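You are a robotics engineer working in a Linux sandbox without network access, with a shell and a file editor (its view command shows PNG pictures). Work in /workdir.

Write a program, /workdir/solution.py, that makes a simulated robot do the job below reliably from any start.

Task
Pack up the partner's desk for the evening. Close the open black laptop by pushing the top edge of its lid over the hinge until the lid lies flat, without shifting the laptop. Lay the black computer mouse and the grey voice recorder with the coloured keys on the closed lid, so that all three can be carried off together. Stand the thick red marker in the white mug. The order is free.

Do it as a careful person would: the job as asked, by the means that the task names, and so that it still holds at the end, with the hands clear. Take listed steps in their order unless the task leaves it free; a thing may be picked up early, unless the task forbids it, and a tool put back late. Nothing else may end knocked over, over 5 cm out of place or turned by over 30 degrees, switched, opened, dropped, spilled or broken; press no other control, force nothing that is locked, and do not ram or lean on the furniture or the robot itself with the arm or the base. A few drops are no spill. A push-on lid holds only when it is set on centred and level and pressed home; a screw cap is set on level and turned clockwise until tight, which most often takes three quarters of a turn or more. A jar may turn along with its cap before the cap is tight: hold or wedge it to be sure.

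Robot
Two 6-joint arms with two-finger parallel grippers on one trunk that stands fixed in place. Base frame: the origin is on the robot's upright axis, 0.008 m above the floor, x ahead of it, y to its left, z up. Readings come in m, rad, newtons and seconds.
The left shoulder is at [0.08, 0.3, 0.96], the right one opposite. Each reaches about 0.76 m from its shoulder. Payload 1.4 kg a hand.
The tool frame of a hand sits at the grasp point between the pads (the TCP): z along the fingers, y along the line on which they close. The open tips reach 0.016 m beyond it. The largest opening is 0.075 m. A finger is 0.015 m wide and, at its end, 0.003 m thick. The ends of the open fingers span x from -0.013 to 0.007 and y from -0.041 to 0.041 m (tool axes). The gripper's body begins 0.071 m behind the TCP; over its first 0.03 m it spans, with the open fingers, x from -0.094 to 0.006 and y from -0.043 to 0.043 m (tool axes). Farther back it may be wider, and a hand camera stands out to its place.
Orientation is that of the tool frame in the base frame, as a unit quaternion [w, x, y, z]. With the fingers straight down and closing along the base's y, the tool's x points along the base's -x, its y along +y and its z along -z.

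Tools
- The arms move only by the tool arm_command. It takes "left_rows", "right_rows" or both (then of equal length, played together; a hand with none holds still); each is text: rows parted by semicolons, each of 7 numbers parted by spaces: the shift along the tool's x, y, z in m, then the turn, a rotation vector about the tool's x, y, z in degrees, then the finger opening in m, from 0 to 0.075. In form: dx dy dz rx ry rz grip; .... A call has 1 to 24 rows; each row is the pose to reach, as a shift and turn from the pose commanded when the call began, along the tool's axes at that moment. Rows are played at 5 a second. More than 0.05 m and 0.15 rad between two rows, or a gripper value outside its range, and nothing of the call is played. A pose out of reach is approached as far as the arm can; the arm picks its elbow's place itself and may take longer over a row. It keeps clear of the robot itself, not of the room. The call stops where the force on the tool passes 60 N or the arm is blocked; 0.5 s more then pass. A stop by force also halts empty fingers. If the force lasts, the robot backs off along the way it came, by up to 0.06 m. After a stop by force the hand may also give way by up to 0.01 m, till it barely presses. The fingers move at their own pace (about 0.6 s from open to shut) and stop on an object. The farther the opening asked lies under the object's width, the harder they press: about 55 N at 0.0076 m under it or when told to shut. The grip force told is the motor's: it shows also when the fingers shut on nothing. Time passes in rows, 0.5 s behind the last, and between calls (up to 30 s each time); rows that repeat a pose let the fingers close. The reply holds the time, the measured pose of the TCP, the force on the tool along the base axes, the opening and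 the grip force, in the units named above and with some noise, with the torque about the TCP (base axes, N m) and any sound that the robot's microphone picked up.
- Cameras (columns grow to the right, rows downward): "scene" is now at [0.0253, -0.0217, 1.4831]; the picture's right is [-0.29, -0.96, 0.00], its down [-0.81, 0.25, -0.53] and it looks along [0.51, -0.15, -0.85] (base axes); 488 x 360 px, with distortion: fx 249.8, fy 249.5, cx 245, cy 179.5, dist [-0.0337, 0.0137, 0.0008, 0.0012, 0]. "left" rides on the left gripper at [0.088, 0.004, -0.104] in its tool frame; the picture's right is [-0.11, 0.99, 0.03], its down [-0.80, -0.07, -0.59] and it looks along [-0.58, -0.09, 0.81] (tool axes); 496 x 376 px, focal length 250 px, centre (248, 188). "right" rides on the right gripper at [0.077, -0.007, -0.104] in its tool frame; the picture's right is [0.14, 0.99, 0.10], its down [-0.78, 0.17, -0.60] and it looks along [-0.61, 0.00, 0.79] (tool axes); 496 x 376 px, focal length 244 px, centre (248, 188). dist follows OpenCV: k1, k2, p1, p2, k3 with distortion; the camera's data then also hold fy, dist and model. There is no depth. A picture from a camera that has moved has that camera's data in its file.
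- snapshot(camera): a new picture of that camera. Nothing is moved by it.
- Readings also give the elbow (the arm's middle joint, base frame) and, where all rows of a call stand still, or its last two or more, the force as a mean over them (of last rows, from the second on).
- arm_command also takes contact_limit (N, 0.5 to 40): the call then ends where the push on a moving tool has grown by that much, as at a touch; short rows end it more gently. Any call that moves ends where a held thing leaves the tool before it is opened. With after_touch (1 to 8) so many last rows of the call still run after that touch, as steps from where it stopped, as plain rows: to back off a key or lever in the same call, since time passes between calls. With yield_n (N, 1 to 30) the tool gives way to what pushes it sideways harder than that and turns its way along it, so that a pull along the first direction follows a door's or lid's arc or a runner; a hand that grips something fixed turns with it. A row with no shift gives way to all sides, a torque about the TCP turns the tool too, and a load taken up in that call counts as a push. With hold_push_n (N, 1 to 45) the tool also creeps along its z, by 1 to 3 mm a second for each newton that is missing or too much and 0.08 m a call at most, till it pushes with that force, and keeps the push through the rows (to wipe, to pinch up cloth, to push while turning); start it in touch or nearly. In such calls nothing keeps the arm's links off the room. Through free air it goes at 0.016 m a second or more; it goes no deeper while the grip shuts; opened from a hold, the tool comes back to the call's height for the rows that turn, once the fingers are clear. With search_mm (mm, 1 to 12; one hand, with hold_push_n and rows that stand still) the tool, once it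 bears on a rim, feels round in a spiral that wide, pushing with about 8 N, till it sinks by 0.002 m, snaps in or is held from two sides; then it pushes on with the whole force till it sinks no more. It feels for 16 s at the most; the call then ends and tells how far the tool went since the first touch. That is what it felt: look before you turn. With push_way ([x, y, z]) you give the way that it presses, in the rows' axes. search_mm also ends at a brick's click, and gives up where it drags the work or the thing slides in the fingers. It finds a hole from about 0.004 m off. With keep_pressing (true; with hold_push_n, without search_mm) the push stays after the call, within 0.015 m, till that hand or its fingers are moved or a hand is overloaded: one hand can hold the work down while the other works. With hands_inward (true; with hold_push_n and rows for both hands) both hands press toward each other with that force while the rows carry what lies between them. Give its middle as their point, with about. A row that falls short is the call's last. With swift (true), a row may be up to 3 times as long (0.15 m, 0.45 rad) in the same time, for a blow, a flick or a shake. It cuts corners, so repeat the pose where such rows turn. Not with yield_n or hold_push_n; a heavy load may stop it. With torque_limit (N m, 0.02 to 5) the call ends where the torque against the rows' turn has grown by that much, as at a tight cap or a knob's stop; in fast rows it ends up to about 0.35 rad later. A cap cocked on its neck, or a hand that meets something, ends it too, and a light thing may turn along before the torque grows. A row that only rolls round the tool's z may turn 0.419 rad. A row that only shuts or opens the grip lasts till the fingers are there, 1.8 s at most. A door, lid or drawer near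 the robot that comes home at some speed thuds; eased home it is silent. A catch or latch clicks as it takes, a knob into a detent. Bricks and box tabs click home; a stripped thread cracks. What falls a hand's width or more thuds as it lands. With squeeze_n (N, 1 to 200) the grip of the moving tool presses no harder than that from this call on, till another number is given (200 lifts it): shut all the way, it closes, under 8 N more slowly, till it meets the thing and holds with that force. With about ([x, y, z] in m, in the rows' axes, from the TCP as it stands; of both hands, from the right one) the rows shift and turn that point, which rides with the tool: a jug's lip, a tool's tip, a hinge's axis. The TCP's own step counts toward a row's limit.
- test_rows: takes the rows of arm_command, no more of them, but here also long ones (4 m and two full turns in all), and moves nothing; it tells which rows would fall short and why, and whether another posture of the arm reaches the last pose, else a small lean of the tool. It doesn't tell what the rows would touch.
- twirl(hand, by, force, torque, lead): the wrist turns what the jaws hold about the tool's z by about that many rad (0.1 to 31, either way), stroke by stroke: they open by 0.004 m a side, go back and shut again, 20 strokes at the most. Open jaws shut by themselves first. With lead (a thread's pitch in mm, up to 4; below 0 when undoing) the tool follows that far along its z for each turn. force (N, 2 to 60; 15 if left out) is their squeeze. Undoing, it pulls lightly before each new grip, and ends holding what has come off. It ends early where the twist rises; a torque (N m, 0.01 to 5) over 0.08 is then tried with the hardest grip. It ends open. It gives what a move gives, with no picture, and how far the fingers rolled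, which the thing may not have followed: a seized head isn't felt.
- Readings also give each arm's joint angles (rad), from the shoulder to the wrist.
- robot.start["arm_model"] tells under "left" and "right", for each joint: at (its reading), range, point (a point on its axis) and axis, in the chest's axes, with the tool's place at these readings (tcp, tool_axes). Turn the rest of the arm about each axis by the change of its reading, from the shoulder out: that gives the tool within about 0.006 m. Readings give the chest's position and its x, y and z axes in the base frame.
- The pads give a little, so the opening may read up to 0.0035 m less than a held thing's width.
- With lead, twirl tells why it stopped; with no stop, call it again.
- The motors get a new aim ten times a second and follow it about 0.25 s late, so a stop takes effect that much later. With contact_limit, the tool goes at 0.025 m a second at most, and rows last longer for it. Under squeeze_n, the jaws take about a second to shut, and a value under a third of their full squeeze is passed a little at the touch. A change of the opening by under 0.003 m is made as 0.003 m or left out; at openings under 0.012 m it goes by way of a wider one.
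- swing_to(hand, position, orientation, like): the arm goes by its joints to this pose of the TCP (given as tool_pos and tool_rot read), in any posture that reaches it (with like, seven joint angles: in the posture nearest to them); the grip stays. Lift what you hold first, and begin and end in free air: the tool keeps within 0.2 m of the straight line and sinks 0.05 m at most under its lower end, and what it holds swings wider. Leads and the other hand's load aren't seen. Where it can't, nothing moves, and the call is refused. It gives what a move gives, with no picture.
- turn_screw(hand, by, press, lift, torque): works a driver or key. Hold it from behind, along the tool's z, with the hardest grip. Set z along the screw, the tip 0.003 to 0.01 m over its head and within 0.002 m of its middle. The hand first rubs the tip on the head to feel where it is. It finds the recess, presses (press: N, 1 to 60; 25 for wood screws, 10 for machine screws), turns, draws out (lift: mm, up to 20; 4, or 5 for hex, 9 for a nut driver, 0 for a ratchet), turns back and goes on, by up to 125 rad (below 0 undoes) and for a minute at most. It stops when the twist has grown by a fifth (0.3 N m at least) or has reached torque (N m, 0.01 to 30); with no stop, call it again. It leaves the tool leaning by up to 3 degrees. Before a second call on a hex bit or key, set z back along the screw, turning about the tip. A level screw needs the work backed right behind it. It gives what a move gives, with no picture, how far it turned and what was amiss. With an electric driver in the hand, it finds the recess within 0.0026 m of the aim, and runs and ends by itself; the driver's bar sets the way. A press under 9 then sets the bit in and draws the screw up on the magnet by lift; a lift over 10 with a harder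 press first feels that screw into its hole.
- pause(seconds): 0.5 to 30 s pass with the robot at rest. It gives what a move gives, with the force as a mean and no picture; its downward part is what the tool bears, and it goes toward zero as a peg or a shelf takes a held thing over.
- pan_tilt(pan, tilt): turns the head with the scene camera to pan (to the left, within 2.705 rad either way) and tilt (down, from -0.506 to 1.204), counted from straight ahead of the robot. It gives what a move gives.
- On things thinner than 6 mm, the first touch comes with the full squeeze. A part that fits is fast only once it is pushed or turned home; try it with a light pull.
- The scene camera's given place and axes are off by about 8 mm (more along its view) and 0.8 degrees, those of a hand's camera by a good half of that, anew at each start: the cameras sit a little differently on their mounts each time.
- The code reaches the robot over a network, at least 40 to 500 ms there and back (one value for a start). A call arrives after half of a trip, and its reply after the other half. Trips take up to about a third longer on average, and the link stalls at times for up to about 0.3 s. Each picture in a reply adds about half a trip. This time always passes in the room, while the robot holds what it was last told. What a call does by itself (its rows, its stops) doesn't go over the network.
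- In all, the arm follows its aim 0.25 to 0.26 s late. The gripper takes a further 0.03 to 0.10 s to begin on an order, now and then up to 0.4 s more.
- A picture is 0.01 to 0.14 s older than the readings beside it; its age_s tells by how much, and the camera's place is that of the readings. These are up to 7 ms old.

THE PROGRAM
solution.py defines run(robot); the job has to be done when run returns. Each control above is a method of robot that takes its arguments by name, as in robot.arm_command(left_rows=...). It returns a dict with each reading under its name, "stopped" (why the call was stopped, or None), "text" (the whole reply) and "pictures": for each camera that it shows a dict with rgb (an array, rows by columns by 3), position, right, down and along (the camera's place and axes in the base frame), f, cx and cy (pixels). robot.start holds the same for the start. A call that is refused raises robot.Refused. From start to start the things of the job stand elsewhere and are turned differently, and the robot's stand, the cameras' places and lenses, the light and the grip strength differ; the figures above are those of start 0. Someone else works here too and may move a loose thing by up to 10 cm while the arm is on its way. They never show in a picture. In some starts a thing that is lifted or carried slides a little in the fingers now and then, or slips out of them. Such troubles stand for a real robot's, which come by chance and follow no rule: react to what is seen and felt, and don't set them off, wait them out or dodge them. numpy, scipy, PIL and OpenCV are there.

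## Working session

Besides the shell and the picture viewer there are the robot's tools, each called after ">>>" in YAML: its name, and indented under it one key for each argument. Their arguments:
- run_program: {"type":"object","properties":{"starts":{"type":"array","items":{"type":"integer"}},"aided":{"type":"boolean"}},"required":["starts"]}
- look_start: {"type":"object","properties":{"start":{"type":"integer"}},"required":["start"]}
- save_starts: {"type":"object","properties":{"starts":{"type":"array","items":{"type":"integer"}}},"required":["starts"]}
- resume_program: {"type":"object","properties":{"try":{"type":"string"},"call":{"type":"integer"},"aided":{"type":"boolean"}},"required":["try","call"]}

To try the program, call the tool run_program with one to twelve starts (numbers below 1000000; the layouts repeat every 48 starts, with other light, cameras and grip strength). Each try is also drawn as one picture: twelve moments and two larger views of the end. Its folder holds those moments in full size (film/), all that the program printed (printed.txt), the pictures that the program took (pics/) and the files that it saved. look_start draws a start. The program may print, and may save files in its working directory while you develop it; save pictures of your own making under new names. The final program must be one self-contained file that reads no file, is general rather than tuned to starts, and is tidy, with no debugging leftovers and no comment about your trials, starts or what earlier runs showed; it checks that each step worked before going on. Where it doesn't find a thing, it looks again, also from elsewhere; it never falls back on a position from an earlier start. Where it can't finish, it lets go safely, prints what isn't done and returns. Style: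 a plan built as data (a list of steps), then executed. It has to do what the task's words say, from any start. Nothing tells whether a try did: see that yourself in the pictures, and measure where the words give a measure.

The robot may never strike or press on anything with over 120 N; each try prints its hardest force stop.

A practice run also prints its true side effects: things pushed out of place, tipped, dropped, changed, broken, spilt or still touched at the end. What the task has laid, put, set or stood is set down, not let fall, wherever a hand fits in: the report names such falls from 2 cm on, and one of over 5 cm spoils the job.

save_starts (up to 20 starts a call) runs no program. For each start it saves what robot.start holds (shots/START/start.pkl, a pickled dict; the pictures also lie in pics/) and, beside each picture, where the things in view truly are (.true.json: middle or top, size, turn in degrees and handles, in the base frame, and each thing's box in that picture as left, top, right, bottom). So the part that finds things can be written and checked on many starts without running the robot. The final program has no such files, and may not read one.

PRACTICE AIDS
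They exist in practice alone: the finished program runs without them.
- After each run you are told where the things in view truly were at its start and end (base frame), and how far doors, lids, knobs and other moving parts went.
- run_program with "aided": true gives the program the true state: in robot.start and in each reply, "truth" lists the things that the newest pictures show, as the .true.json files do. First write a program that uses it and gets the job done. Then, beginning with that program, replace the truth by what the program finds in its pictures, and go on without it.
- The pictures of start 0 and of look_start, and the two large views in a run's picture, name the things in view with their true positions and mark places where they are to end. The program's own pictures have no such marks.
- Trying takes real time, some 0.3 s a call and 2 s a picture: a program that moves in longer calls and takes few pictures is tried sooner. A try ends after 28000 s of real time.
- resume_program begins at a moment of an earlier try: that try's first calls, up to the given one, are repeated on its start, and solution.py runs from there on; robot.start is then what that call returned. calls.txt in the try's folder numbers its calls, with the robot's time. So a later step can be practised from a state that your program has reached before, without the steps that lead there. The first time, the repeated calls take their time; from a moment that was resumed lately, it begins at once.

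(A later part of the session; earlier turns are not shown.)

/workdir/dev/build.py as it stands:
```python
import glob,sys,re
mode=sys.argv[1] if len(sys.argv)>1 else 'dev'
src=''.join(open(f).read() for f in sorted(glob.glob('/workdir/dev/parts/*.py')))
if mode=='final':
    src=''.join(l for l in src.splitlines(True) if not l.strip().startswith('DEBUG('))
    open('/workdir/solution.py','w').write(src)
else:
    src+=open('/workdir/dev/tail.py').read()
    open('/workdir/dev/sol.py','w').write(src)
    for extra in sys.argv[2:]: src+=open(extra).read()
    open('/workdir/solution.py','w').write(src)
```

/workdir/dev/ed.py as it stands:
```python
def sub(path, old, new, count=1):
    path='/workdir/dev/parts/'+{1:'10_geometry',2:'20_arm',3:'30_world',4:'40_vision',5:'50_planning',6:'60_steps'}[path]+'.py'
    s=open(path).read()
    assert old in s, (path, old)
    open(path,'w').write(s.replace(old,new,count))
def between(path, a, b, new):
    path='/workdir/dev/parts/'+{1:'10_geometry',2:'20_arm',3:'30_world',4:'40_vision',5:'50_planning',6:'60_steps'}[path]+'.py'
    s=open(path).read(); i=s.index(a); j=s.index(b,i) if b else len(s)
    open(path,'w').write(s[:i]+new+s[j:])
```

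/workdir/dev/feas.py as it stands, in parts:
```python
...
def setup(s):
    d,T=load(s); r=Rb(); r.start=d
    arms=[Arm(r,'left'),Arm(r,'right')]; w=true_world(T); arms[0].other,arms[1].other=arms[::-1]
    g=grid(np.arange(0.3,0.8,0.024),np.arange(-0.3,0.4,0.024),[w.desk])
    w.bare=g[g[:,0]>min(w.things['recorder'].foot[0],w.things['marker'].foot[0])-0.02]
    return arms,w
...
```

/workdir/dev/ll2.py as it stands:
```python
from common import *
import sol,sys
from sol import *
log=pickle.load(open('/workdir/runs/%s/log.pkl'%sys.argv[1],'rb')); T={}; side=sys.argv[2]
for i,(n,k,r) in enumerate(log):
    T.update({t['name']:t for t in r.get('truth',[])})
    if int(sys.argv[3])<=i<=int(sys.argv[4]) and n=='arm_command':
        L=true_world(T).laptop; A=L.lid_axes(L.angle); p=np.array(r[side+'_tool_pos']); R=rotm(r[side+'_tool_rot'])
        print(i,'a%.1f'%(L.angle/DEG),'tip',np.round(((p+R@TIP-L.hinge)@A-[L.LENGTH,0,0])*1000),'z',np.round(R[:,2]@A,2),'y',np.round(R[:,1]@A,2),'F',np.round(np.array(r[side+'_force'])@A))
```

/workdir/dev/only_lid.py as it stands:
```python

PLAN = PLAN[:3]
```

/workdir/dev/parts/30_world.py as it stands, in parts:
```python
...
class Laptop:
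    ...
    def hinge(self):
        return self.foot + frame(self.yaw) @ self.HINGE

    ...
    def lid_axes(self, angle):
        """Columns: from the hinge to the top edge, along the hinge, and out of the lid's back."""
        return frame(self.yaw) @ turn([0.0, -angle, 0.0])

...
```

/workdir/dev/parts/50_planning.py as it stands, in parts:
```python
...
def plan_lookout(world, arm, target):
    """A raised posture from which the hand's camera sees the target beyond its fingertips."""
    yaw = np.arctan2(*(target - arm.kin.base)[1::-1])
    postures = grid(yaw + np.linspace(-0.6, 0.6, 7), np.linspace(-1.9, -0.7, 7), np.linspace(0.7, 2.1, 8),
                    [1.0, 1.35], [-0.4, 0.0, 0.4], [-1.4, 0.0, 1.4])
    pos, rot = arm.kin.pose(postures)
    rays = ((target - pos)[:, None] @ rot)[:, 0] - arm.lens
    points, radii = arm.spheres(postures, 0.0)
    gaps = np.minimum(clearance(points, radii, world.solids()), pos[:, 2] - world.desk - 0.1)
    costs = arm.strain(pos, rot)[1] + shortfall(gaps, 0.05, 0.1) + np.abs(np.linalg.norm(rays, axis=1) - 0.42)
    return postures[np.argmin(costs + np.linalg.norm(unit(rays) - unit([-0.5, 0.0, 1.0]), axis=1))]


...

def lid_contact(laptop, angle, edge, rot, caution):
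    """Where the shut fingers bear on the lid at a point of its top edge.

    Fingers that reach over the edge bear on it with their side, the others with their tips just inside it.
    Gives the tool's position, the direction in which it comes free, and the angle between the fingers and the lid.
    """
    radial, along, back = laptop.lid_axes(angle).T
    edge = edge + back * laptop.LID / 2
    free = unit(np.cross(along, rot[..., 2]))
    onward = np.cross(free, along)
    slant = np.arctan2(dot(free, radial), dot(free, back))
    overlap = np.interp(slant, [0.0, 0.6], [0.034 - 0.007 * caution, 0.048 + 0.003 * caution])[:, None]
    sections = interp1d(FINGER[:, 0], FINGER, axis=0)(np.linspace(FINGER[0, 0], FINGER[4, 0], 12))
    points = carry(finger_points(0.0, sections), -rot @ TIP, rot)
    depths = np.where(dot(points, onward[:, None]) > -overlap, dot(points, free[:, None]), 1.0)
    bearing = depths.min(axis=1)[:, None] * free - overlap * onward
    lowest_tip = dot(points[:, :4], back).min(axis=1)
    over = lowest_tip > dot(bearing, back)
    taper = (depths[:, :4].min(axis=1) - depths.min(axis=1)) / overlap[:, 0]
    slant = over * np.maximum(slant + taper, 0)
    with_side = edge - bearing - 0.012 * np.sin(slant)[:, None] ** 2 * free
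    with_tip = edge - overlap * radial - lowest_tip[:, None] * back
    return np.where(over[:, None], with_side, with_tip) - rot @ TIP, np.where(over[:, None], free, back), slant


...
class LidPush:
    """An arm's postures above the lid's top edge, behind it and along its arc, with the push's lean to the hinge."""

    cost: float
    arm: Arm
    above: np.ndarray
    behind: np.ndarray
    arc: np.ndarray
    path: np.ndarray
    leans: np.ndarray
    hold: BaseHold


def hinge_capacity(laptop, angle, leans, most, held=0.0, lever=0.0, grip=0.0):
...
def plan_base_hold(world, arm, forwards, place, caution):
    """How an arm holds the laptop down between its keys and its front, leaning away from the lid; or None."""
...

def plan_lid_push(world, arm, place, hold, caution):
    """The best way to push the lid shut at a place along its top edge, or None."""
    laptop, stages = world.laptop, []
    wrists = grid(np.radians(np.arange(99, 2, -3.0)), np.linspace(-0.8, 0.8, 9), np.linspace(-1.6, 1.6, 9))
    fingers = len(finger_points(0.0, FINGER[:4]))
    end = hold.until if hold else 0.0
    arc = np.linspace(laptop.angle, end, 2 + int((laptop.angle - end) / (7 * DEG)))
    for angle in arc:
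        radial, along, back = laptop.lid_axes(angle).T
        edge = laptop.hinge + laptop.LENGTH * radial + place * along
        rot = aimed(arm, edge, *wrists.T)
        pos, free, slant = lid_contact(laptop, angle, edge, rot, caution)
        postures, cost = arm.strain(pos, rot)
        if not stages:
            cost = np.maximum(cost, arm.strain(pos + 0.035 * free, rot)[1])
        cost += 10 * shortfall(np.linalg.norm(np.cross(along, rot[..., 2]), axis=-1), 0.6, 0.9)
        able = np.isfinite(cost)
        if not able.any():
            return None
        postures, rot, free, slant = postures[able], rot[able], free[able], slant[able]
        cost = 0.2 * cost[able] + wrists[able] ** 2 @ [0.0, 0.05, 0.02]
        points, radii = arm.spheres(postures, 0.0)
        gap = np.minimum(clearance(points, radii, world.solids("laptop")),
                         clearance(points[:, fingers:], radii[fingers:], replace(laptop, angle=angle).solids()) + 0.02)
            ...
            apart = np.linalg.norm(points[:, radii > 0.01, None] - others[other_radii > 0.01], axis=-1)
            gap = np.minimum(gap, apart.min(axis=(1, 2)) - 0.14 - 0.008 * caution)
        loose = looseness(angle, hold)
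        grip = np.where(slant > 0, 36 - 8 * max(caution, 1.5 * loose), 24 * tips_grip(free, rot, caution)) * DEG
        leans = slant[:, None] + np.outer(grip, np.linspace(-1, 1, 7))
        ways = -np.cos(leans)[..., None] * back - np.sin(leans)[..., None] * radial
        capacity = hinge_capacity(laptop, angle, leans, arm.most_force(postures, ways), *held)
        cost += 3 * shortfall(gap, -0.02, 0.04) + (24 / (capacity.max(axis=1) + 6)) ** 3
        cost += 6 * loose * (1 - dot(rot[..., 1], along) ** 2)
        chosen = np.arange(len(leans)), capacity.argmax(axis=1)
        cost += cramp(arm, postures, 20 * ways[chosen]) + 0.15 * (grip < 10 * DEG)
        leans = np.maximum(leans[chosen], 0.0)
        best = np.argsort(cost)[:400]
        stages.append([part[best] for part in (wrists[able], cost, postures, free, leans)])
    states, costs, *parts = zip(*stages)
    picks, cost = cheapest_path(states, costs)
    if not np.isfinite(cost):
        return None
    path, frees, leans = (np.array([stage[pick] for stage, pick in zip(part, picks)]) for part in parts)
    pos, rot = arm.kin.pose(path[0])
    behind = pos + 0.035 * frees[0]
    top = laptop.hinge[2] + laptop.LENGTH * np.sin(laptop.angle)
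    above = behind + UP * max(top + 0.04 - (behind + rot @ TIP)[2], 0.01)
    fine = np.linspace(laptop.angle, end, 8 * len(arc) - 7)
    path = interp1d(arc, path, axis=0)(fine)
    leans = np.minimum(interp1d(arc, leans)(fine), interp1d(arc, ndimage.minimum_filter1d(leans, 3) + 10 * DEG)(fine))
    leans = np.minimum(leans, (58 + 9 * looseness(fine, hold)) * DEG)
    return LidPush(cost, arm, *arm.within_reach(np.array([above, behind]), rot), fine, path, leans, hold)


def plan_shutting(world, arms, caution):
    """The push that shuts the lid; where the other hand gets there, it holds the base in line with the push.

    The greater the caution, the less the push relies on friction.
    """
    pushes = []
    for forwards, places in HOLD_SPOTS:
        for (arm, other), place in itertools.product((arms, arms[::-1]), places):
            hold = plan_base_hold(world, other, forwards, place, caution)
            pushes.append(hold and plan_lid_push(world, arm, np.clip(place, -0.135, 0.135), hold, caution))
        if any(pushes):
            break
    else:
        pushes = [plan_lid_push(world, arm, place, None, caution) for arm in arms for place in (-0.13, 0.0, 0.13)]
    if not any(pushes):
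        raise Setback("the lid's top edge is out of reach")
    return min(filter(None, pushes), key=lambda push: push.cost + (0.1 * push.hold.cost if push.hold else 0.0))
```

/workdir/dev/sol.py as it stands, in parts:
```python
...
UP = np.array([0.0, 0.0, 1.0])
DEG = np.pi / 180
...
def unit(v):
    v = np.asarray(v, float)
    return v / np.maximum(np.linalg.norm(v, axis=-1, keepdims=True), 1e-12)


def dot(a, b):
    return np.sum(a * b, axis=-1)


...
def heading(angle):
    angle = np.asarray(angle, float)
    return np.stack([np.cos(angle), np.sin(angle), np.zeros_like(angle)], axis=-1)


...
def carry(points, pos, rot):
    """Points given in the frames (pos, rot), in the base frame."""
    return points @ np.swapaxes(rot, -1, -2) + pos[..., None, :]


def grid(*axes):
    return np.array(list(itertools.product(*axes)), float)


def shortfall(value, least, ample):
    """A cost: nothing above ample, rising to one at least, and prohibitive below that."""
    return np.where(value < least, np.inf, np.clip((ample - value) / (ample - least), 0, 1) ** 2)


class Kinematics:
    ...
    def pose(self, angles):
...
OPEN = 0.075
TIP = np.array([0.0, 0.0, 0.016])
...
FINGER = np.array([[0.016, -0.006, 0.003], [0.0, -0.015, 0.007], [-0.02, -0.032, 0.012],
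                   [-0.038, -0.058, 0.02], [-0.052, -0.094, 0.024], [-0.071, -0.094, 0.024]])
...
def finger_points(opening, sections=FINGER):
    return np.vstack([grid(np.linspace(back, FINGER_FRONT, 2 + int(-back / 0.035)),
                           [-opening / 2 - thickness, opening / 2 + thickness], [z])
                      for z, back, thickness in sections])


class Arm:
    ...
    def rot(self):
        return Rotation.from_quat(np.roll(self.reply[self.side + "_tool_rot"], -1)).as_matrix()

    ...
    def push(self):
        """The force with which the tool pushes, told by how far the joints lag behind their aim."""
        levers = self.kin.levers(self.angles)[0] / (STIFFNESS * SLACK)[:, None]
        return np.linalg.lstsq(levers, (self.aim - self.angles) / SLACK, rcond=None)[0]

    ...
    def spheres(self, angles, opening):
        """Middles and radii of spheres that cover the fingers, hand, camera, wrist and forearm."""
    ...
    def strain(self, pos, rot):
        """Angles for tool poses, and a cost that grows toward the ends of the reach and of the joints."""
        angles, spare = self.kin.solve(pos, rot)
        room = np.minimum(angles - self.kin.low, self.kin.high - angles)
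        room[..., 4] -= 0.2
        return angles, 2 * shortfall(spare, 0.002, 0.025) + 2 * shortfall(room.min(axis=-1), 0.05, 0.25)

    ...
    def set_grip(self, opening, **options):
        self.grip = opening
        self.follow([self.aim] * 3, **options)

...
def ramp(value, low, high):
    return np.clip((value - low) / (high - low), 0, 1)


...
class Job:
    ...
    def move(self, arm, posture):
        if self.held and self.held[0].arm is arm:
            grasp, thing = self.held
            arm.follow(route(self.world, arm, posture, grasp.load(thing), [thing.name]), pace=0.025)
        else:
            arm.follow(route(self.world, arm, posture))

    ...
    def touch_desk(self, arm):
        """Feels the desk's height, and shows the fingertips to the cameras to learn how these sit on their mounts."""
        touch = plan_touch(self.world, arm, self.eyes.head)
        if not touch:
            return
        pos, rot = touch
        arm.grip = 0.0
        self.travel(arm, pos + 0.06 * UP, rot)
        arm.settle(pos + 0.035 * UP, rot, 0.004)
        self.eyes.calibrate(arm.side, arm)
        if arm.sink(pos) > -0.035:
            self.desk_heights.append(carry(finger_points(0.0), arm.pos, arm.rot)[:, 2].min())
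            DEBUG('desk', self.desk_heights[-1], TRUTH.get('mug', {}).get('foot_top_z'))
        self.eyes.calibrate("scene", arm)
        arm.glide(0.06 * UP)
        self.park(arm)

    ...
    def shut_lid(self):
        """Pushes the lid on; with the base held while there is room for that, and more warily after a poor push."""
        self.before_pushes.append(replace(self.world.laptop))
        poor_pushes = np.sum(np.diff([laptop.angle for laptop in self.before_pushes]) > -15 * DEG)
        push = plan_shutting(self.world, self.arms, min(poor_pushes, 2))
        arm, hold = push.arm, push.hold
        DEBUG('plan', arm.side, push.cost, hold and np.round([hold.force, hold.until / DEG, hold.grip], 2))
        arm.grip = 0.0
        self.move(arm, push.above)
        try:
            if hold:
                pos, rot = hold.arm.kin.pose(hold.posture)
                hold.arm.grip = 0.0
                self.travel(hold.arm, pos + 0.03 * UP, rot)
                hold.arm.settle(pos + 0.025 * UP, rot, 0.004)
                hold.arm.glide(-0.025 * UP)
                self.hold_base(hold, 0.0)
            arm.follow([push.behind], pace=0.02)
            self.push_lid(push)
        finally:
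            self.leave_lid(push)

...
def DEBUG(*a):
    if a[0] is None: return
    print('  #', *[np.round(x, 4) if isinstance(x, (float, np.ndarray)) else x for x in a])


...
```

```bash
cd /workdir/dev; cp -r parts parts_bak_047; python3 - <<'EOF'
from ed import *
sub(5,'''def lid_contact(laptop, angle, edge, rot, caution):
    """Where the shut fingers bear on the lid at a point of its top edge.
''','''def lid_contact(laptop, angle, edge, rot, caution, opening):
    """Where the shut fingers, or the one of the open fingers that is behind the lid, bear at a point of its top edge.
''')
sub(5,'''    points = carry(finger_points(0.0, sections), -rot @ TIP, rot)
''','''    shape, mirror = finger_points(opening, sections), np.ones((len(rot), 1, 3))
    if opening:
        shape[:, 1] = np.maximum(shape[:, 1], opening / 2)
        mirror[:, 0, 1] = np.sign(dot(rot[..., 1], free))
    points = carry(shape, -rot @ TIP, rot * mirror)
''')
sub(5,'''    leans: np.ndarray
    hold: BaseHold
''','''    leans: np.ndarray
    hold: BaseHold
    opening: float
''')
sub(5,'''def plan_lid_push(world, arm, place, hold, caution):
    """The best way to push the lid shut at a place along its top edge, or None."""
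''','''def plan_lid_push(world, arm, place, hold, caution, opening=0.0):
    """The best way to push the lid shut at a place along its top edge, or None.

    Open fingers straddle the edge and so reach farther round it; they only bring the lid well over its hinge.
    """
''')
sub(5,'''    end = hold.until if hold else 0.0
''','''    end = max(hold.until if hold else 0.0, laptop.angle - 32 * DEG if opening else 0.0)
    berth = 0.015 if opening else 0.035
''')
sub(5,'lid_contact(laptop, angle, edge, rot, caution)\n','lid_contact(laptop, angle, edge, rot, caution, opening)\n')
sub(5,'''arm.strain(pos + 0.035 * free, rot)[1])
''','''arm.strain(pos + berth * free, rot)[1])
        if opening:
            tips = carry(grid([0.0], [-opening / 2, opening / 2], TIP[2:]), pos, rot)
            cost += 3 * shortfall(dot(edge - tips, back).max(axis=1), laptop.LID, 0.04)
            cost += 3 * shortfall(np.abs(dot(rot[..., 1], free)), 0.9, 1.0)
''')
sub(5,'''        points, radii = arm.spheres(postures, 0.0)
        gap = np.minimum(''','''        points, radii = arm.spheres(postures, opening)
        gap = np.minimum(''')
sub(5,'''    behind = pos + 0.035 * frees[0]
    top = laptop.hinge[2] + laptop.LENGTH * np.sin(laptop.angle)
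    above = behind + UP * max(top + 0.04 - (behind + rot @ TIP)[2], 0.01)
''','''    behind = pos + berth * frees[0]
    top = laptop.hinge[2] + laptop.LENGTH * np.sin(laptop.angle)
    outward = unit(laptop.lid_axes(laptop.angle)[:, 0] - rot[:, 2]) if opening else UP
    lowest = carry(finger_points(opening, FINGER[:1]), behind, rot)[:, 2].min()
    above = behind + outward * max(top + 0.036 - lowest, 0.01) / outward[2]
''')
sub(5,'fine, path, leans, hold)','fine, path, leans, hold, opening)')
sub(6,'''        arm.grip = 0.0
        self.move(arm, push.above)''','''        arm.set_grip(push.opening)
        self.move(arm, push.above)''')
sub(6,"DEBUG('plan', arm.side, push.cost,","DEBUG('plan', arm.side, push.opening, push.cost,")
EOF
python3 build.py dev; cat > /tmp/p.py <<'EOF'
import sys; sys.path.insert(0,'/workdir/dev')
from feas import *
f=lambda a:' '.join('%.0f'%x for x in a)
for s in map(int,sys.argv[1:]):
  arms,w=setup(s); L=w.laptop
  holds=[(arm,pl,plan_base_hold(w,o,(0.055,0.075),pl,0)) for arm,o in (arms,arms[::-1]) for pl in (-0.135,-0.08,0.08,0.135)]
  for op in (0.0,OPEN):
    ps=[(plan_lid_push(w,arm,pl,h,0,op),pl) for arm,pl,h in holds if h]
    ps=[p for p in ps if p[0]]
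    if not ps: print(s,op,None); continue
    p,pl=min(ps,key=lambda p:p[0].cost+0.1*p[0].hold.cost); arm=p.arm
    rots=arm.kin.pose(p.path)[1]; k=np.s_[:41:13]
    sl=[lid_contact(L,a,L.hinge,r[None],0,op)[2][0]/DEG for a,r in zip(p.arc[k],rots[k])]
    print(s,op,'yaw %.0f'%(L.yaw/DEG%360),arm.side,pl,'%.2f'%p.cost,'slant',f(sl),'| lean',f(p.leans[k]/DEG),'| pitch',f(p.path[k,1:4].sum(1)/DEG),'| side',f(p.path[k,4]/DEG),'| roll',f(p.path[k,5]/DEG),'| w',f(p.path[k,3]/DEG))
print(np.round(arm.kin.low/DEG),np.round(arm.kin.high/DEG),np.round(arm.kin.links,3),arm.kin.wrist_in_tool.round(3))
EOF
python3 /tmp/p.py 8 16 4 5 26 3 32 21 0
```

```text
8 0.0 None
8 0.075 None
16 0.0 yaw 176 right 0.08 1.24 slant 86 67 49 25 | lean 46 33 28 23 | pitch 30 41 53 65 | side -1 18 22 22 | roll -46 -47 -47 -47 | w 30 45 61 73
16 0.075 yaw 176 right 0.08 1.75 slant 56 47 33 20 | lean 32 35 33 30 | pitch 54 62 70 77 | side -11 -23 -23 -23 | roll 92 92 92 92 | w 57 65 73 78
4 0.0 yaw 178 right 0.08 1.26 slant 89 67 50 26 | lean 46 33 29 25 | pitch 24 38 49 61 | side 11 18 22 22 | roll -46 -47 -47 -47 | w 23 46 60 74
4 0.075 yaw 178 right 0.08 1.68 slant 55 45 41 33 | lean 31 33 29 21 | pitch 51 59 67 69 | side -11 -23 -34 -34 | roll 92 92 92 92 | w 57 65 68 63
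5 0.0 yaw 162 right 0.08 0.82 slant 77 58 40 20 | lean 40 30 31 31 | pitch 44 55 69 79 | side 33 33 34 34 | roll -25 -25 -26 -26 | w 45 60 77 83
5 0.075 yaw 162 right -0.08 1.21 slant 49 42 29 22 | lean 37 30 30 22 | pitch 54 62 70 75 | side 11 30 34 34 | roll -46 -46 -46 -46 | w 61 67 72 73
26 0.0 yaw 171 right 0.08 0.99 slant 76 65 47 29 | lean 40 29 26 28 | pitch 36 45 58 70 | side 10 29 33 34 | roll -24 -25 -25 -25 | w 36 49 66 78
26 0.075 yaw 171 right -0.08 1.39 slant 52 42 30 15 | lean 28 18 17 14 | pitch 48 53 61 68 | side 0 7 12 12 | roll -69 -69 -69 -68 | w 52 55 65 73
3 0.0 yaw 172 right -0.135 0.99 slant 84 69 55 42 | lean 47 32 21 18 | pitch 38 50 61 68 | side 21 21 22 22 | roll -70 -71 -71 -72 | w 37 55 69 73
3 0.075 yaw 172 right -0.135 1.23 slant 52 40 33 22 | lean 28 29 21 21 | pitch 54 65 70 75 | side 12 19 23 23 | roll -69 -69 -69 -68 | w 55 72 73 75
32 0.0 yaw 182 right -0.135 0.93 slant 79 73 58 47 | lean 43 37 25 24 | pitch 41 48 59 71 | side 21 40 44 45 | roll -47 -49 -50 -50 | w 42 47 57 67
32 0.075 yaw 182 right -0.135 1.13 slant 43 34 28 18 | lean 31 24 28 18 | pitch 63 68 76 81 | side 12 19 23 23 | roll -68 -68 -68 -68 | w 68 70 78 79
21 0.0 yaw 140 right 0.135 0.77 slant 81 76 65 58 | lean 45 39 29 22 | pitch 46 49 54 63 | side 32 43 43 43 | roll -49 -51 -52 -53 | w 48 47 49 58
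21 0.075 yaw 140 right 0.135 1.06 slant 52 38 28 19 | lean 40 33 29 30 | pitch 60 68 73 78 | side 23 23 23 23 | roll -46 -45 -45 -45 | w 63 75 80 83
0 0.0 yaw 85 right 0.135 0.36 slant 27 16 6 0 | lean 39 41 33 26 | pitch 84 84 84 84 | side -0 -0 -0 -0 | roll 20 20 20 20 | w 84 87 87 87
0 0.075 yaw 85 right 0.08 0.49 slant 26 18 9 0 | lean 50 42 33 25 | pitch 85 83 81 76 | side 12 12 12 12 | roll 4 3 3 3 | w 87 88 87 78
[-148. -178.  -12.  -74.  -88. -118.] [173.  28. 161. 102.  88. 118.] [0.264 0.252 0.074] [-0.044 -0.    -0.166]
```

```bash
cd /workdir; for d in runs/03[0-9]* runs/04[0-1]*; do s=${d##*start}; case $((s%48)) in 3|4|5|8|16|21|26|32) echo -n "$s $(grep -m1 -B1 'STEP shut' $d/debug.txt | grep -o 'L([^)]*)') $(grep -m1 '# miss' $d/debug.txt | cut -c9-); ";; esac; done; echo; grep -v -e sink -e cand -e 'red in' -e snap -e held runs/047*112/debug.txt | sed 's/ None//; s/  */ /g' | cut -c1-60 | grep -A48 -m1 "STEP shut" | paste - - | cut -c1-130
```

```text
21 L(1,0,-1|-1 a101.3/105.0)  0.012; 21 L(3,0,-2|-1 a101.2/105.0)  0.012; 32 L(2,2,0|1 a101.0/103.9)  0.0069; 51 L(-1,-2,1|0 a104.4/105.0)  0.0127; 52 L(5,-5,-1|0 a101.3/101.5)  0.0321; 53 L(3,-3,0|0 a100.0/102.3)  0.0086; 56 L(0,0,-1|-1 a100.4/105.0)  0.0118; 64 L(3,3,0|1 a102.6/105.0)  0.0036; 74 L(4,0,0|1 a101.7/103.4)  0.0107; 80 L(3,0,-1|1 a102.4/103.9)  0.0083; 
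 # STEP shut the laptop	 # plan right 1.1824 [20.11 38.49 0.55]
 # miss 0.0022	 # lid 102 [-1. 1.] [-3. -0. -3.] 1
 # lid 102 [-1. 3.] [-5. -0. -5.] 2	 # lid 101 [-2. 2.] [-6. 0. -6.] 0
 # lid 100 [-4. 3.] [-8. -0. -8.] 0	 # lid 100 [-4. 3.] [ -9. -0. -12.] 1
 # lid 99 [-5. 3.] [-11. -0. -16.] 2	 # lid 99 [-5. 3.] [-10. 0. -14.] 3
 # lid 99 [-4. 3.] [-10. -0. -17.] 4	 # lid 99 [-5. 3.] [-10. -0. -17.] 5
 # harder 23 [-8. 0. -1.] [25.1, -0.9, 9.2]	 # harder 27 [-144. -5. -142.] [-0.8, -1.1, -1.8]
 # lid 41 [-5. 3.] [ 0. -0. 0.] 0	Setback: the fingers slipped off the lid
 # survey lap(522,-188,742|176) rec(430,216,742|277) mug(554	 # STEP shut the laptop
 # plan right 1.3154 [18.88 37.86 0.55]	 # miss 0.0066
 # lid 102 [-0. 2.] [-3. -0. -0.] 0	 # lid 102 [0. 3.] [-2. 0. -4.] 1
 # lid 102 [0. 3.] [-5. 0. -5.] 2	 # lid 101 [-1. 3.] [-7. 0. -8.] 0
 # lid 100 [-2. 3.] [ -9. 0. -10.] 0	 # lid 99 [-2. 4.] [-10. 0. -14.] 1
 # lid 99 [-2. 4.] [ -9. 1. -17.] 2	 # lid 99 [-1. 4.] [ -9. 0. -18.] 3
 # lid 99 [-1. 4.] [ -9. 0. -17.] 4	 # harder 22 [-5. 0. -0.] [22.6, -1.2, 8.1]
 # harder 26 [-21. 1. -0.] [25.1, -0.7, 8.6]	 # harder 30 [-41. 3. 1.] [20.2, -3.2, 12.0]
 # call 139 ['stopped in row 8 (right hand): the arm was blo	Setback: stopped in row 8 (right hand): the arm was blocked 
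 # survey lap(522,-192,742|176) rec(430,218,742|277) mug(554	 # STEP shut the laptop
 # plan right 0.8716 [18.75 36.88 0.55]	 # miss 0.0041
 # lid 85 [-3. 0.] [-1. 0. -3.] 0	 # lid 84 [-2. 1.] [-3. -0. -5.] 0
 # lid 83 [-1. 2.] [-4. 0. -7.] 0	 # lid 82 [1. 3.] [ -5. 0. -10.] 0
 # lid 81 [3. 4.] [ -6. 0. -12.] 0	 # lid 81 [5. 4.] [ -6. -0. -16.] 1
 # lid 81 [4. 4.] [ -5. -0. -17.] 2	 # lid 80 [5. 4.] [ -6. -0. -19.] 0
 # lid 80 [4. 4.] [ -5. -0. -18.] 1	 # lid 80 [5. 4.] [ -5. -0. -19.] 2
 # harder 23 [-12. 1. -3.] [19.1, -2.0, 12.0]	
```

```bash
cd /workdir/dev; python3 - <<'EOF'
from ed import *
sub(5,'''    if opening:
        shape[:, 1] = np.maximum(shape[:, 1], opening / 2)
''','''    if opening:
        overlap = np.minimum(overlap, opening / np.tan(np.clip(slant, 0.1, 1.15))[:, None])
        shape[:, 1] = np.maximum(shape[:, 1], opening / 2)
''')
sub(5,'''            tips = carry(grid([0.0], [-opening / 2, opening / 2], TIP[2:]), pos, rot)
            cost += 3 * shortfall(dot(edge - tips, back).max(axis=1), laptop.LID, 0.04)
''','''            tips = carry(grid([0.0], [-opening / 2, opening / 2], TIP[2:]), pos, rot)
            cost += shortfall(dot(edge - tips, back).max(axis=1), -0.014, 0.02)
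''')
sub(5,'''        cost += 6 * loose * (1 - dot(rot[..., 1], along) ** 2)
''','''        cost += 6 * loose * (1 - dot(rot[..., 1], along) ** 2) + 0.5 * len(arc) * ramp(slant, 45 * DEG, 90 * DEG) ** 2
''')
EOF
python3 build.py dev; python3 /tmp/p.py 8 16 4 5 26 3 32 21 20 18
```

```text
8 0.0 None
8 0.075 yaw 188 left -0.135 2.07 slant 76 56 39 21 | lean 35 21 16 8 | pitch 21 32 41 50 | side 23 5 0 -0 | roll 69 69 69 69 | w 20 35 45 59
16 0.0 yaw 176 right 0.08 1.67 slant 79 55 48 29 | lean 43 31 27 27 | pitch 27 41 50 64 | side -0 7 25 34 | roll -0 -0 -24 -25 | w 25 49 57 73
16 0.075 yaw 176 right -0.08 1.29 slant 66 49 39 26 | lean 30 26 18 14 | pitch 39 50 56 66 | side 11 18 23 23 | roll -69 -69 -69 -69 | w 36 53 57 68
4 0.0 yaw 178 right 0.08 1.68 slant 78 55 49 26 | lean 42 31 27 25 | pitch 24 38 47 61 | side -0 7 22 22 | roll -0 -0 -30 -47 | w 25 49 58 74
4 0.075 yaw 178 right -0.08 1.35 slant 63 44 28 11 | lean 27 20 16 10 | pitch 36 47 56 65 | side -0 7 11 12 | roll -69 -69 -69 -68 | w 36 53 62 74
5 0.0 yaw 162 right 0.08 1.01 slant 64 47 40 20 | lean 28 30 31 31 | pitch 48 60 69 79 | side 11 18 34 34 | roll -24 -24 -26 -26 | w 54 73 77 83
5 0.075 yaw 162 right -0.08 1.01 slant 62 47 31 22 | lean 38 31 31 22 | pitch 51 57 67 75 | side 34 34 34 34 | roll -46 -46 -46 -46 | w 51 57 68 73
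26 0.0 yaw 171 right 0.08 1.27 slant 69 50 47 29 | lean 33 26 26 28 | pitch 36 50 58 70 | side -1 18 33 34 | roll -1 -1 -25 -25 | w 36 61 66 78
26 0.075 yaw 171 right -0.08 1.20 slant 59 49 39 24 | lean 23 25 18 13 | pitch 45 53 61 71 | side 11 18 23 23 | roll -69 -69 -69 -69 | w 44 55 65 77
3 0.0 yaw 172 right -0.135 1.42 slant 73 52 47 35 | lean 29 16 23 22 | pitch 33 47 55 69 | side -1 6 24 33 | roll -1 -1 -31 -49 | w 33 58 64 76
3 0.075 yaw 172 right -0.135 1.09 slant 59 45 33 22 | lean 35 22 21 21 | pitch 51 61 70 75 | side 23 23 23 23 | roll -69 -69 -69 -68 | w 48 62 73 75
32 0.0 yaw 182 right -0.08 1.21 slant 70 49 37 20 | lean 34 25 27 28 | pitch 45 58 67 74 | side -1 7 22 23 | roll -47 -47 -47 -47 | w 48 68 75 78
32 0.075 yaw 182 right -0.135 1.02 slant 53 40 28 18 | lean 29 28 28 18 | pitch 57 67 76 81 | side 23 23 23 23 | roll -69 -69 -68 -68 | w 53 67 78 79
21 0.0 yaw 140 right 0.135 0.98 slant 58 27 8 0 | lean 34 36 32 24 | pitch 55 68 73 81 | side -24 -23 -23 -33 | roll 90 90 90 90 | w 53 76 78 80
21 0.075 yaw 140 right 0.135 0.91 slant 52 49 42 34 | lean 40 37 30 22 | pitch 60 68 69 71 | side 23 34 34 34 | roll -46 -46 -47 -47 | w 63 72 68 66
20 0.0 yaw 67 right 0.135 0.46 slant 46 47 29 26 | lean 46 46 41 35 | pitch 60 58 54 51 | side -1 -2 -2 -2 | roll -48 -48 -48 -48 | w 56 55 49 44
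20 0.075 yaw 67 right 0.135 0.78 slant 15 6 0 0 | lean 51 41 34 24 | pitch 67 69 66 64 | side 13 13 24 24 | roll 27 26 25 25 | w 72 83 80 76
18 0.0 yaw 96 right 0.135 0.55 slant 45 31 21 7 | lean 45 40 35 31 | pitch 74 76 78 80 | side 11 11 11 11 | roll -3 -3 -3 -3 | w 84 86 87 87
18 0.075 yaw 96 right 0.135 0.64 slant 29 19 12 3 | lean 41 44 36 37 | pitch 82 82 82 82 | side 12 12 12 12 | roll -20 -20 -20 -20 | w 87 87 87 84
[-148. -178.  -12.  -74.  -88. -118.] [173.  28. 161. 102.  88. 118.] [0.264 0.252 0.074] [-0.044 -0.    -0.166]
```

```bash
cd /workdir/dev; python3 - <<'EOF'
from ed import *
sub(5,'0.5 * len(arc) * ramp(slant, 45 * DEG, 90 * DEG) ** 2','0.8 * len(arc) * ramp(slant, 50 * DEG, 90 * DEG) ** 2')
sub(5,'''            pushes.append(hold and plan_lid_push(world, arm, np.clip(place, -0.135, 0.135), hold, caution))
''','''            leans_away = laptop.angle > 88 * DEG and dot(heading(laptop.yaw), unit(arm.kin.base - laptop.foot)) > 0.5
            pushes += [plan_lid_push(world, arm, np.clip(place, -0.135, 0.135), hold, caution, opening)
                       for opening in ([0.0, OPEN] if leans_away else [0.0]) if hold]
''')
sub(5,'''    pushes = []
    for forwards''','''    laptop, pushes = world.laptop, []
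    for forwards''')
EOF
python3 build.py dev only_lid.py; cat > /tmp/p2.py <<'EOF'
import sys; sys.path.insert(0,'/workdir/dev')
from feas import *
f=lambda a:' '.join('%.0f'%x for x in a)
for s in map(int,sys.argv[1:]):
    arms,w=setup(s); L=w.laptop; L.angle-=3*DEG*(np.cos(L.yaw)<-.5)
    p=plan_shutting(w,arms,0); arm=p.arm
    rots=arm.kin.pose(p.path)[1]; k=np.s_[:41:13]
    sl=[lid_contact(L,a,L.hinge,r[None],0,p.opening)[2][0]/DEG for a,r in zip(p.arc[k],rots[k])]
    print(s,p.opening,arm.side,'%.2f'%p.cost,'slant',f(sl),'| lean',f(p.leans[k]/DEG),'| pitch',f(p.path[k,1:4].sum(1)/DEG),'| side',f(p.path[k,4]/DEG),'| roll',f(p.path[k,5]/DEG),'hold %.0f'%p.hold.force)
EOF
python3 /tmp/p2.py 8 16 4 5 26 3 32 21
```

```text
8 0.075 left 1.75 slant 72 55 36 16 | lean 35 19 13 3 | pitch 24 32 41 53 | side 12 1 0 -0 | roll 69 69 69 68 hold 33
16 0.075 right 1.18 slant 61 46 36 21 | lean 25 23 14 20 | pitch 42 50 59 71 | side 11 18 23 23 | roll -69 -69 -69 -68 hold 33
4 0.075 right 1.30 slant 57 40 23 7 | lean 21 16 14 17 | pitch 39 49 59 68 | side -0 11 12 12 | roll -69 -69 -69 -68 hold 33
5 0.075 right 0.88 slant 59 42 27 20 | lean 35 30 27 20 | pitch 51 60 70 78 | side 34 34 34 34 | roll -47 -46 -46 -46 hold 33
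26 0.075 right 1.12 slant 46 30 19 9 | lean 34 30 23 32 | pitch 60 71 76 84 | side 23 23 23 23 | roll -69 -68 -68 -68 hold 22
3 0.075 right 1.00 slant 55 43 30 19 | lean 31 26 18 18 | pitch 54 64 73 78 | side 23 23 23 23 | roll -69 -69 -68 -68 hold 33
32 0.075 right 0.95 slant 52 42 37 35 | lean 40 30 25 23 | pitch 60 70 76 81 | side 34 34 34 34 | roll -69 -69 -69 -69 hold 32
21 0.0 right 0.90 slant 50 25 7 0 | lean 38 33 31 24 | pitch 58 68 73 81 | side -24 -23 -23 -33 | roll 90 90 90 90 hold 33
```

>>> run_program:
  starts: [104,112,101]
  aided: true

```text
start 104: the program ran to its end; ended at 707 s after 462 calls; force stops 0; side effects: none; picture: runs/048_start104/film.png
truly, at the start (base frame, m): partner laptop lid middle [0.741, -0.101, 0.897], turned to 105.0 degrees (shut 0.0, open 105.0); computer mouse middle [0.625, 0.131, 0.78], turned 71.0 degrees; partner laptop middle [0.589, -0.122, 0.767], turned -82.0 degrees; voice recorder middle [0.452, 0.141, 0.77], turned -100.0 degrees; marker middle [0.422, 0.315, 0.768], turned -117.0 degrees; mug middle [0.593, 0.291, 0.807], turned 78.0 degrees; voice recorder play key middle [0.405, 0.15, 0.783], slid to -0.0 (shut 0.0, open 0.002); voice recorder stop key middle [0.426, 0.146, 0.783], slid to -0.0 (shut 0.0, open 0.002); voice recorder record key middle [0.448, 0.142, 0.783], slid to -0.0 (shut 0.0, open 0.002); partner laptop print key middle [0.654, -0.264, 0.774], slid to -0.0 (shut 0.0, open 0.002); partner laptop power key middle [0.706, -0.256, 0.774], slid to -0.0 (shut 0.0, open 0.002); summons sheet middle [0.765, 0.515, 0.76], its own corners [[0.599, 0.591, 0.76], [0.638, 0.384, 0.76], [0.93, 0.44, 0.76], [0.891, 0.646, 0.76]], 100% lying open
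truly, at the end (base frame, m): partner laptop lid middle [0.586, -0.125, 0.781], turned to -0.0 degrees (shut 0.0, open 105.0); computer mouse middle [0.625, 0.131, 0.78], turned 71.0 degrees; partner laptop middle [0.587, -0.125, 0.767], turned -83.0 degrees; voice recorder middle [0.452, 0.141, 0.77], turned -100.0 degrees; marker middle [0.422, 0.315, 0.768], turned -117.0 degrees; mug middle [0.593, 0.291, 0.807], turned 78.0 degrees; voice recorder play key middle [0.405, 0.15, 0.783], slid to -0.0 (shut 0.0, open 0.002); voice recorder stop key middle [0.426, 0.146, 0.783], slid to -0.0 (shut 0.0, open 0.002); voice recorder record key middle [0.448, 0.142, 0.783], slid to -0.0 (shut 0.0, open 0.002)
truly, parts that move: partner laptop lid turns from 0 (shut) to 105 (open) degrees: 105 at the start, -0 to 105 on the way, -0 at the end; voice recorder play key slides from 0 (shut) to 2 (open) mm: -0 at the start, -0 to -0 on the way, -0 at the end; voice recorder stop key slides from 0 (shut) to 2 (open) mm: -0 at the start, -0 to -0 on the way, -0 at the end; voice recorder record key slides from 0 (shut) to 2 (open) mm: -0 at the start, -0 to -0 on the way, -0 at the end; partner laptop print key slides from 0 (shut) to 2 (open) mm: -0 at the start, -0 to -0 on the way, -0 at the end; partner laptop power key slides from 0 (shut) to 2 (open) mm: -0 at the start, -0 to -0 on the way, -0 at the end
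Setback: the fingers slipped off the lid
Setback: the fingers slipped off the lid
Setback: the left arm did not get to where it was sent
Setback: the left arm did not get to where it was sent
The desk is packed up.

start 112: the program ran to its end; ended at 400 s after 325 calls; force stops 0; side effects: none; picture: runs/048_start112/film.png
truly, at the start (base frame, m): partner laptop lid middle [0.669, -0.204, 0.881], turned to 105.0 degrees (shut 0.0, open 105.0); computer mouse middle [0.607, 0.12, 0.762], turned 174.0 degrees; partner laptop middle [0.517, -0.194, 0.751], turned -94.0 degrees; voice recorder middle [0.425, 0.215, 0.755], turned -172.0 degrees; marker middle [0.396, 0.359, 0.753], turned -28.0 degrees; mug middle [0.546, 0.306, 0.791], turned 110.0 degrees; voice recorder play key middle [0.418, 0.262, 0.767], slid to -0.0 (shut 0.0, open 0.002); voice recorder stop key middle [0.421, 0.24, 0.767], slid to -0.0 (shut 0.0, open 0.002); voice recorder record key middle [0.424, 0.219, 0.767], slid to -0.0 (shut 0.0, open 0.002); partner laptop print key middle [0.55, -0.346, 0.758], slid to -0.0 (shut 0.0, open 0.002); partner laptop power key middle [0.603, -0.35, 0.758], slid to -0.0 (shut 0.0, open 0.002); court diary middle [0.825, 0.208, 0.784], turned -72.0 degrees; summons sheet middle [0.761, 0.52, 0.744], its own corners [[0.599, 0.602, 0.744], [0.63, 0.394, 0.744], [0.924, 0.439, 0.744], [0.892, 0.646, 0.744]], 100% lying open
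truly, at the end (base frame, m): partner laptop lid middle [0.516, -0.195, 0.765], turned to -0.0 degrees (shut 0.0, open 105.0); computer mouse middle [0.607, 0.12, 0.762], turned 174.0 degrees; partner laptop middle [0.517, -0.195, 0.751], turned -94.0 degrees; voice recorder middle [0.425, 0.215, 0.755], turned -172.0 degrees; marker middle [0.396, 0.359, 0.753], turned -28.0 degrees; mug middle [0.546, 0.306, 0.791], turned 110.0 degrees; voice recorder play key middle [0.418, 0.262, 0.767], slid to -0.0 (shut 0.0, open 0.002); voice recorder stop key middle [0.421, 0.24, 0.767], slid to -0.0 (shut 0.0, open 0.002); voice recorder record key middle [0.424, 0.219, 0.767], slid to -0.0 (shut 0.0, open 0.002)
truly, parts that move: partner laptop lid turns from 0 (shut) to 105 (open) degrees: 105 at the start, -0 to 105 on the way, -0 at the end; voice recorder play key slides from 0 (shut) to 2 (open) mm: -0 at the start, -0 to -0 on the way, -0 at the end; voice recorder stop key slides from 0 (shut) to 2 (open) mm: -0 at the start, -0 to -0 on the way, -0 at the end; voice recorder record key slides from 0 (shut) to 2 (open) mm: -0 at the start, -0 to -0 on the way, -0 at the end; partner laptop print key slides from 0 (shut) to 2 (open) mm: -0 at the start, -0 to -0 on the way, -0 at the end; partner laptop power key slides from 0 (shut) to 2 (open) mm: -0 at the start, -0 to -0 on the way, -0 at the end
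Setback: the right arm did not get to where it was sent
Setback: stopped in row 8 (right hand): the arm was blocked (hand on something outside); the commanded pose is now the measured one
The desk is packed up.

start 101: the program ran to its end; ended at 298 s after 300 calls; force stops 0; side effects: none; picture: runs/048_start101/film.png
truly, at the start (base frame, m): partner laptop lid middle [0.597, -0.277, 0.893], turned to 102.3 degrees (shut 0.0, open 105.0); computer mouse middle [0.67, 0.046, 0.771], turned 107.0 degrees; partner laptop middle [0.457, -0.231, 0.761], turned -108.0 degrees; voice recorder middle [0.478, 0.068, 0.765], turned 14.0 degrees; marker middle [0.557, 0.281, 0.763], turned 158.0 degrees; mug middle [0.667, 0.185, 0.801], turned -84.0 degrees; partner laptop print key middle [0.452, -0.387, 0.768], slid to -0.0 (shut 0.0, open 0.002); partner laptop power key middle [0.503, -0.403, 0.768], slid to -0.0 (shut 0.0, open 0.002); voice recorder record key middle [0.479, 0.065, 0.778], slid to -0.0 (shut 0.0, open 0.002); voice recorder stop key middle [0.484, 0.043, 0.778], slid to -0.0 (shut 0.0, open 0.002); voice recorder play key middle [0.49, 0.022, 0.778], slid to -0.0 (shut 0.0, open 0.002)
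truly, at the end (base frame, m): partner laptop lid middle [0.456, -0.231, 0.775], turned to -0.0 degrees (shut 0.0, open 105.0); computer mouse middle [0.67, 0.046, 0.771], turned 107.0 degrees; partner laptop middle [0.457, -0.231, 0.761], turned -108.0 degrees; voice recorder middle [0.478, 0.068, 0.765], turned 14.0 degrees; marker middle [0.557, 0.281, 0.763], turned 158.0 degrees; mug middle [0.667, 0.185, 0.801], turned -84.0 degrees
truly, parts that move: partner laptop lid turns from 0 (shut) to 105 (open) degrees: 102.3 at the start, -0 to 102.3 on the way, -0 at the end; partner laptop print key slides from 0 (shut) to 2 (open) mm: -0 at the start, -0 to -0 on the way, -0 at the end; partner laptop power key slides from 0 (shut) to 2 (open) mm: -0 at the start, -0 to -0 on the way, -0 at the end; voice recorder record key slides from 0 (shut) to 2 (open) mm: -0 at the start, -0 to -0 on the way, -0 at the end; voice recorder stop key slides from 0 (shut) to 2 (open) mm: -0 at the start, -0 to -0 on the way, -0 at the end; voice recorder play key slides from 0 (shut) to 2 (open) mm: -0 at the start, -0 to -0 on the way, -0 at the end
The desk is packed up.
```

```bash
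cd /workdir; cat > dev/pushes.sh <<'EOF'
for d in /workdir/runs/$1*; do echo "== ${d##*/}"; grep -e '# plan' -e survey -e Setback -e harder $d/debug.txt | sed -E 's/.*survey [^)]*(a[0-9.]+\/[0-9.-]+).*/-> \1/; s/.*survey .* (a[0-9.]+).*/-> \1/; s/  */ /g; s/^ # //; s/Setback: (.{0,28}).*/!\1/; s/harder ([0-9]+) .* ([^ ]+)$/h\1:\2/' | tail -n +3 | tr '\n' ' ' | sed 's/plan/\n plan/g' | cut -c1-200; echo; done
EOF
bash dev/pushes.sh 048; cd dev; grep snap ../runs/048*104/debug.txt | sed -n 6,9p | tr -d '\n'; echo; python3 ll2.py 048_start104 left 33 85 | sed 's/  */ /g'
```

```text
== 048_start101

 plan right 0.075 1.0887 [33.12 40.51 0.55] -> a78.6/78.2 
 plan right 0.0 0.7437 [33.12 38.56 0.55] h13:50.3 h17:49.7 h21:47.6 h25:43.1 h29:35.1 -> a35.7/35.0 
 plan right 0.0 0.2023 None -> a2.3/-0.0 
 plan right 0.0 0.1866 None -> a2.7/-0.0 

== 048_start104

 plan left 0.075 1.5809 [33.12 40.48 0.55] !the fingers slipped off the  -> a100.0/104.7 
 plan left 0.075 2.0558 [33.12 44.04 0.55] !the fingers slipped off the  -> a99.6/104.0 
 plan left 0.075 2.4208 [33.12 43.57 0.55] h22:100.5 !the left arm did not get to  -> a93.0/96.4 
 plan left 0.075 2.2561 [33.12 41.01 0.55] !the left arm did not get to  -> a66.2/67.9 
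 plan right 0.0 1.0281 [13.28 42.24 0. ] -> a48.2/49.5 
 plan right 0.0 0.6993 [13.77 36.21 0. ] -> a35.8/34.9 
 plan left 0.0 0.3494 None -> a0.0/-0.0 

== 048_start112

 plan right 0.075 1.2171 [33.12 42.65 0.55] h26:98.8 h30:92.2 !the right arm did not get to -> a88.1/90.0 
 plan right 0.075 0.9194 [18.76 36.08 0.55] h27:64.8 h31:62.4 !stopped in row 8 (right hand -> a58.4/59.6 
 plan right 0.0 0.4646 [14.81 38.35 0.55] -> a36.0/35.3 
 plan right 0.0 0.2908 None -> a0.0/-0.0 
 plan left 0.0 0.1866 None -> a0.0/-0.0 

  #    snap 33 scene  #    snap 78 scene  #    snap 130 scene  #    snap 191 scene
34 a105.0 tip [-168. -605. -438.] z [-0.87 -0.15 0.47] y [-0.14 -0.85 -0.51] F [ 3. -1. 3.]
35 a105.0 tip [ -76. -570. -252.] z [-0.67 -0.02 0.74] y [ 0.21 -0.96 0.17] F [-6. 1. -5.]
36 a105.0 tip [ 61. -191. -62.] z [-0.25 0.6 0.76] y [ 0.93 -0.08 0.37] F [-3. -2. -5.]
37 a105.0 tip [ 61. -190. -63.] z [-0.25 0.6 0.76] y [ 0.93 -0.08 0.37] F [-1. -0. -1.]
38 a105.0 tip [ 61. -190. -63.] z [-0.25 0.6 0.76] y [ 0.93 -0.08 0.37] F [ 1. -1. -1.]
39 a105.0 tip [ 61. -190. -63.] z [-0.25 0.6 0.76] y [ 0.93 -0.08 0.37] F [-2. -1. -2.]
40 a105.0 tip [ 61. -190. -63.] z [-0.25 0.6 0.76] y [ 0.93 -0.08 0.37] F [-1. -1. -2.]
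42 a105.0 tip [ 61. -190. -63.] z [-0.25 0.6 0.76] y [ 0.93 -0.08 0.37] F [-0. -1. -2.]
43 a105.0 tip [ -38. -142. 5.] z [-0.25 0.6 0.76] y [ 0.93 -0.07 0.37] F [ -4. -7. -10.]
45 a105.0 tip [ -40. -139. 8.] z [-0.2 0.62 0.76] y [ 0.94 -0.09 0.32] F [ 6. 5. 11.]
47 a105.0 tip [ -40. -138. 5.] z [-0.27 0.6 0.75] y [ 0.92 -0.06 0.38] F [-3. -5. -7.]
49 a105.0 tip [ -40. -138. 5.] z [-0.27 0.6 0.75] y [ 0.92 -0.06 0.38] F [-0. -4. -4.]
51 a105.0 tip [ -39. -138. 3.] z [-0.27 0.6 0.75] y [ 0.92 -0.06 0.38] F [6. 2. 9.]
53 a105.0 tip [ -40. -137. 2.] z [-0.27 0.59 0.76] y [ 0.92 -0.06 0.38] F [ 7. 3. 12.]
55 a105.0 tip [ -40. -137. 2.] z [-0.27 0.59 0.76] y [ 0.92 -0.06 0.38] F [5. 1. 7.]
57 a104.9 tip [ -41. -136. 0.] z [-0.27 0.6 0.76] y [ 0.92 -0.06 0.38] F [ 9. 5. 16.]
59 a104.9 tip [ -42. -135. -4.] z [-0.27 0.6 0.75] y [ 0.92 -0.06 0.38] F [11. 3. 16.]
61 a104.9 tip [ -42. -135. -3.] z [-0.27 0.6 0.75] y [ 0.92 -0.06 0.38] F [ 7. -3. 6.]
63 a104.8 tip [ -42. -134. -7.] z [-0.28 0.59 0.76] y [ 0.92 -0.06 0.39] F [ 9. -2. 11.]
65 a104.7 tip [ -41. -132. -13.] z [-0.3 0.57 0.77] y [ 0.91 -0.05 0.4 ] F [11. 0. 14.]
67 a104.6 tip [-171. -102. -87.] z [-0.68 0.51 0.53] y [0.67 0.14 0.72] F [ -4. -8. -12.]
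68 a104.6 tip [-171. -103. -87.] z [-0.68 0.51 0.53] y [0.67 0.15 0.72] F [ -5. -9. -11.]
69 a104.6 tip [-142. -111. -86.] z [-0.68 0.51 0.53] y [0.68 0.14 0.72] F [-1. -3. -4.]
70 a104.6 tip [-114. -119. -104.] z [-0.68 0.5 0.53] y [0.67 0.14 0.73] F [1. 2. 3.]
71 a104.7 tip [-112. -479. -173.] z [-0.76 0.13 0.64] y [ 0.3 -0.81 0.51] F [4. 1. 8.]
72 a104.7 tip [-165. -604. -435.] z [-0.87 -0.14 0.47] y [-0.13 -0.85 -0.51] F [-1. 1. -0.]
73 a104.7 tip [-165. -604. -435.] z [-0.87 -0.14 0.47] y [-0.14 -0.85 -0.51] F [1. 0. 1.]
74 a104.7 tip [-165. -604. -435.] z [-0.87 -0.14 0.47] y [-0.14 -0.85 -0.51] F [1. 1. 1.]
75 a104.7 tip [-165. -604. -435.] z [-0.87 -0.14 0.47] y [-0.14 -0.85 -0.51] F [2. 0. 1.]
76 a104.7 tip [-165. -604. -435.] z [-0.87 -0.14 0.47] y [-0.14 -0.85 -0.51] F [1. 1. 1.]
77 a104.7 tip [-165. -604. -435.] z [-0.87 -0.14 0.47] y [-0.14 -0.85 -0.51] F [ 1. 1. -0.]
79 a104.7 tip [-165. -604. -435.] z [-0.87 -0.14 0.47] y [-0.14 -0.85 -0.51] F [0. 0. 2.]
80 a104.7 tip [ -38. -519. -182.] z [-0.59 0.09 0.8 ] y [ 0.39 -0.84 0.38] F [-3. -1. -6.]
81 a104.7 tip [ 61. -191. -63.] z [-0.27 0.6 0.75] y [ 0.92 -0.07 0.38] F [-4. -3. -5.]
82 a104.7 tip [ 60. -191. -63.] z [-0.27 0.6 0.75] y [ 0.92 -0.07 0.38] F [-4. -3. -5.]
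83 a104.7 tip [ 61. -191. -63.] z [-0.27 0.6 0.75] y [ 0.92 -0.07 0.38] F [-3. -3. -5.]
84 a104.7 tip [ 61. -191. -63.] z [-0.27 0.6 0.75] y [ 0.92 -0.07 0.38] F [-3. -4. -4.]
85 a104.7 tip [ 60. -191. -63.] z [-0.27 0.6 0.75] y [ 0.92 -0.07 0.38] F [-4. -3. -5.]
```

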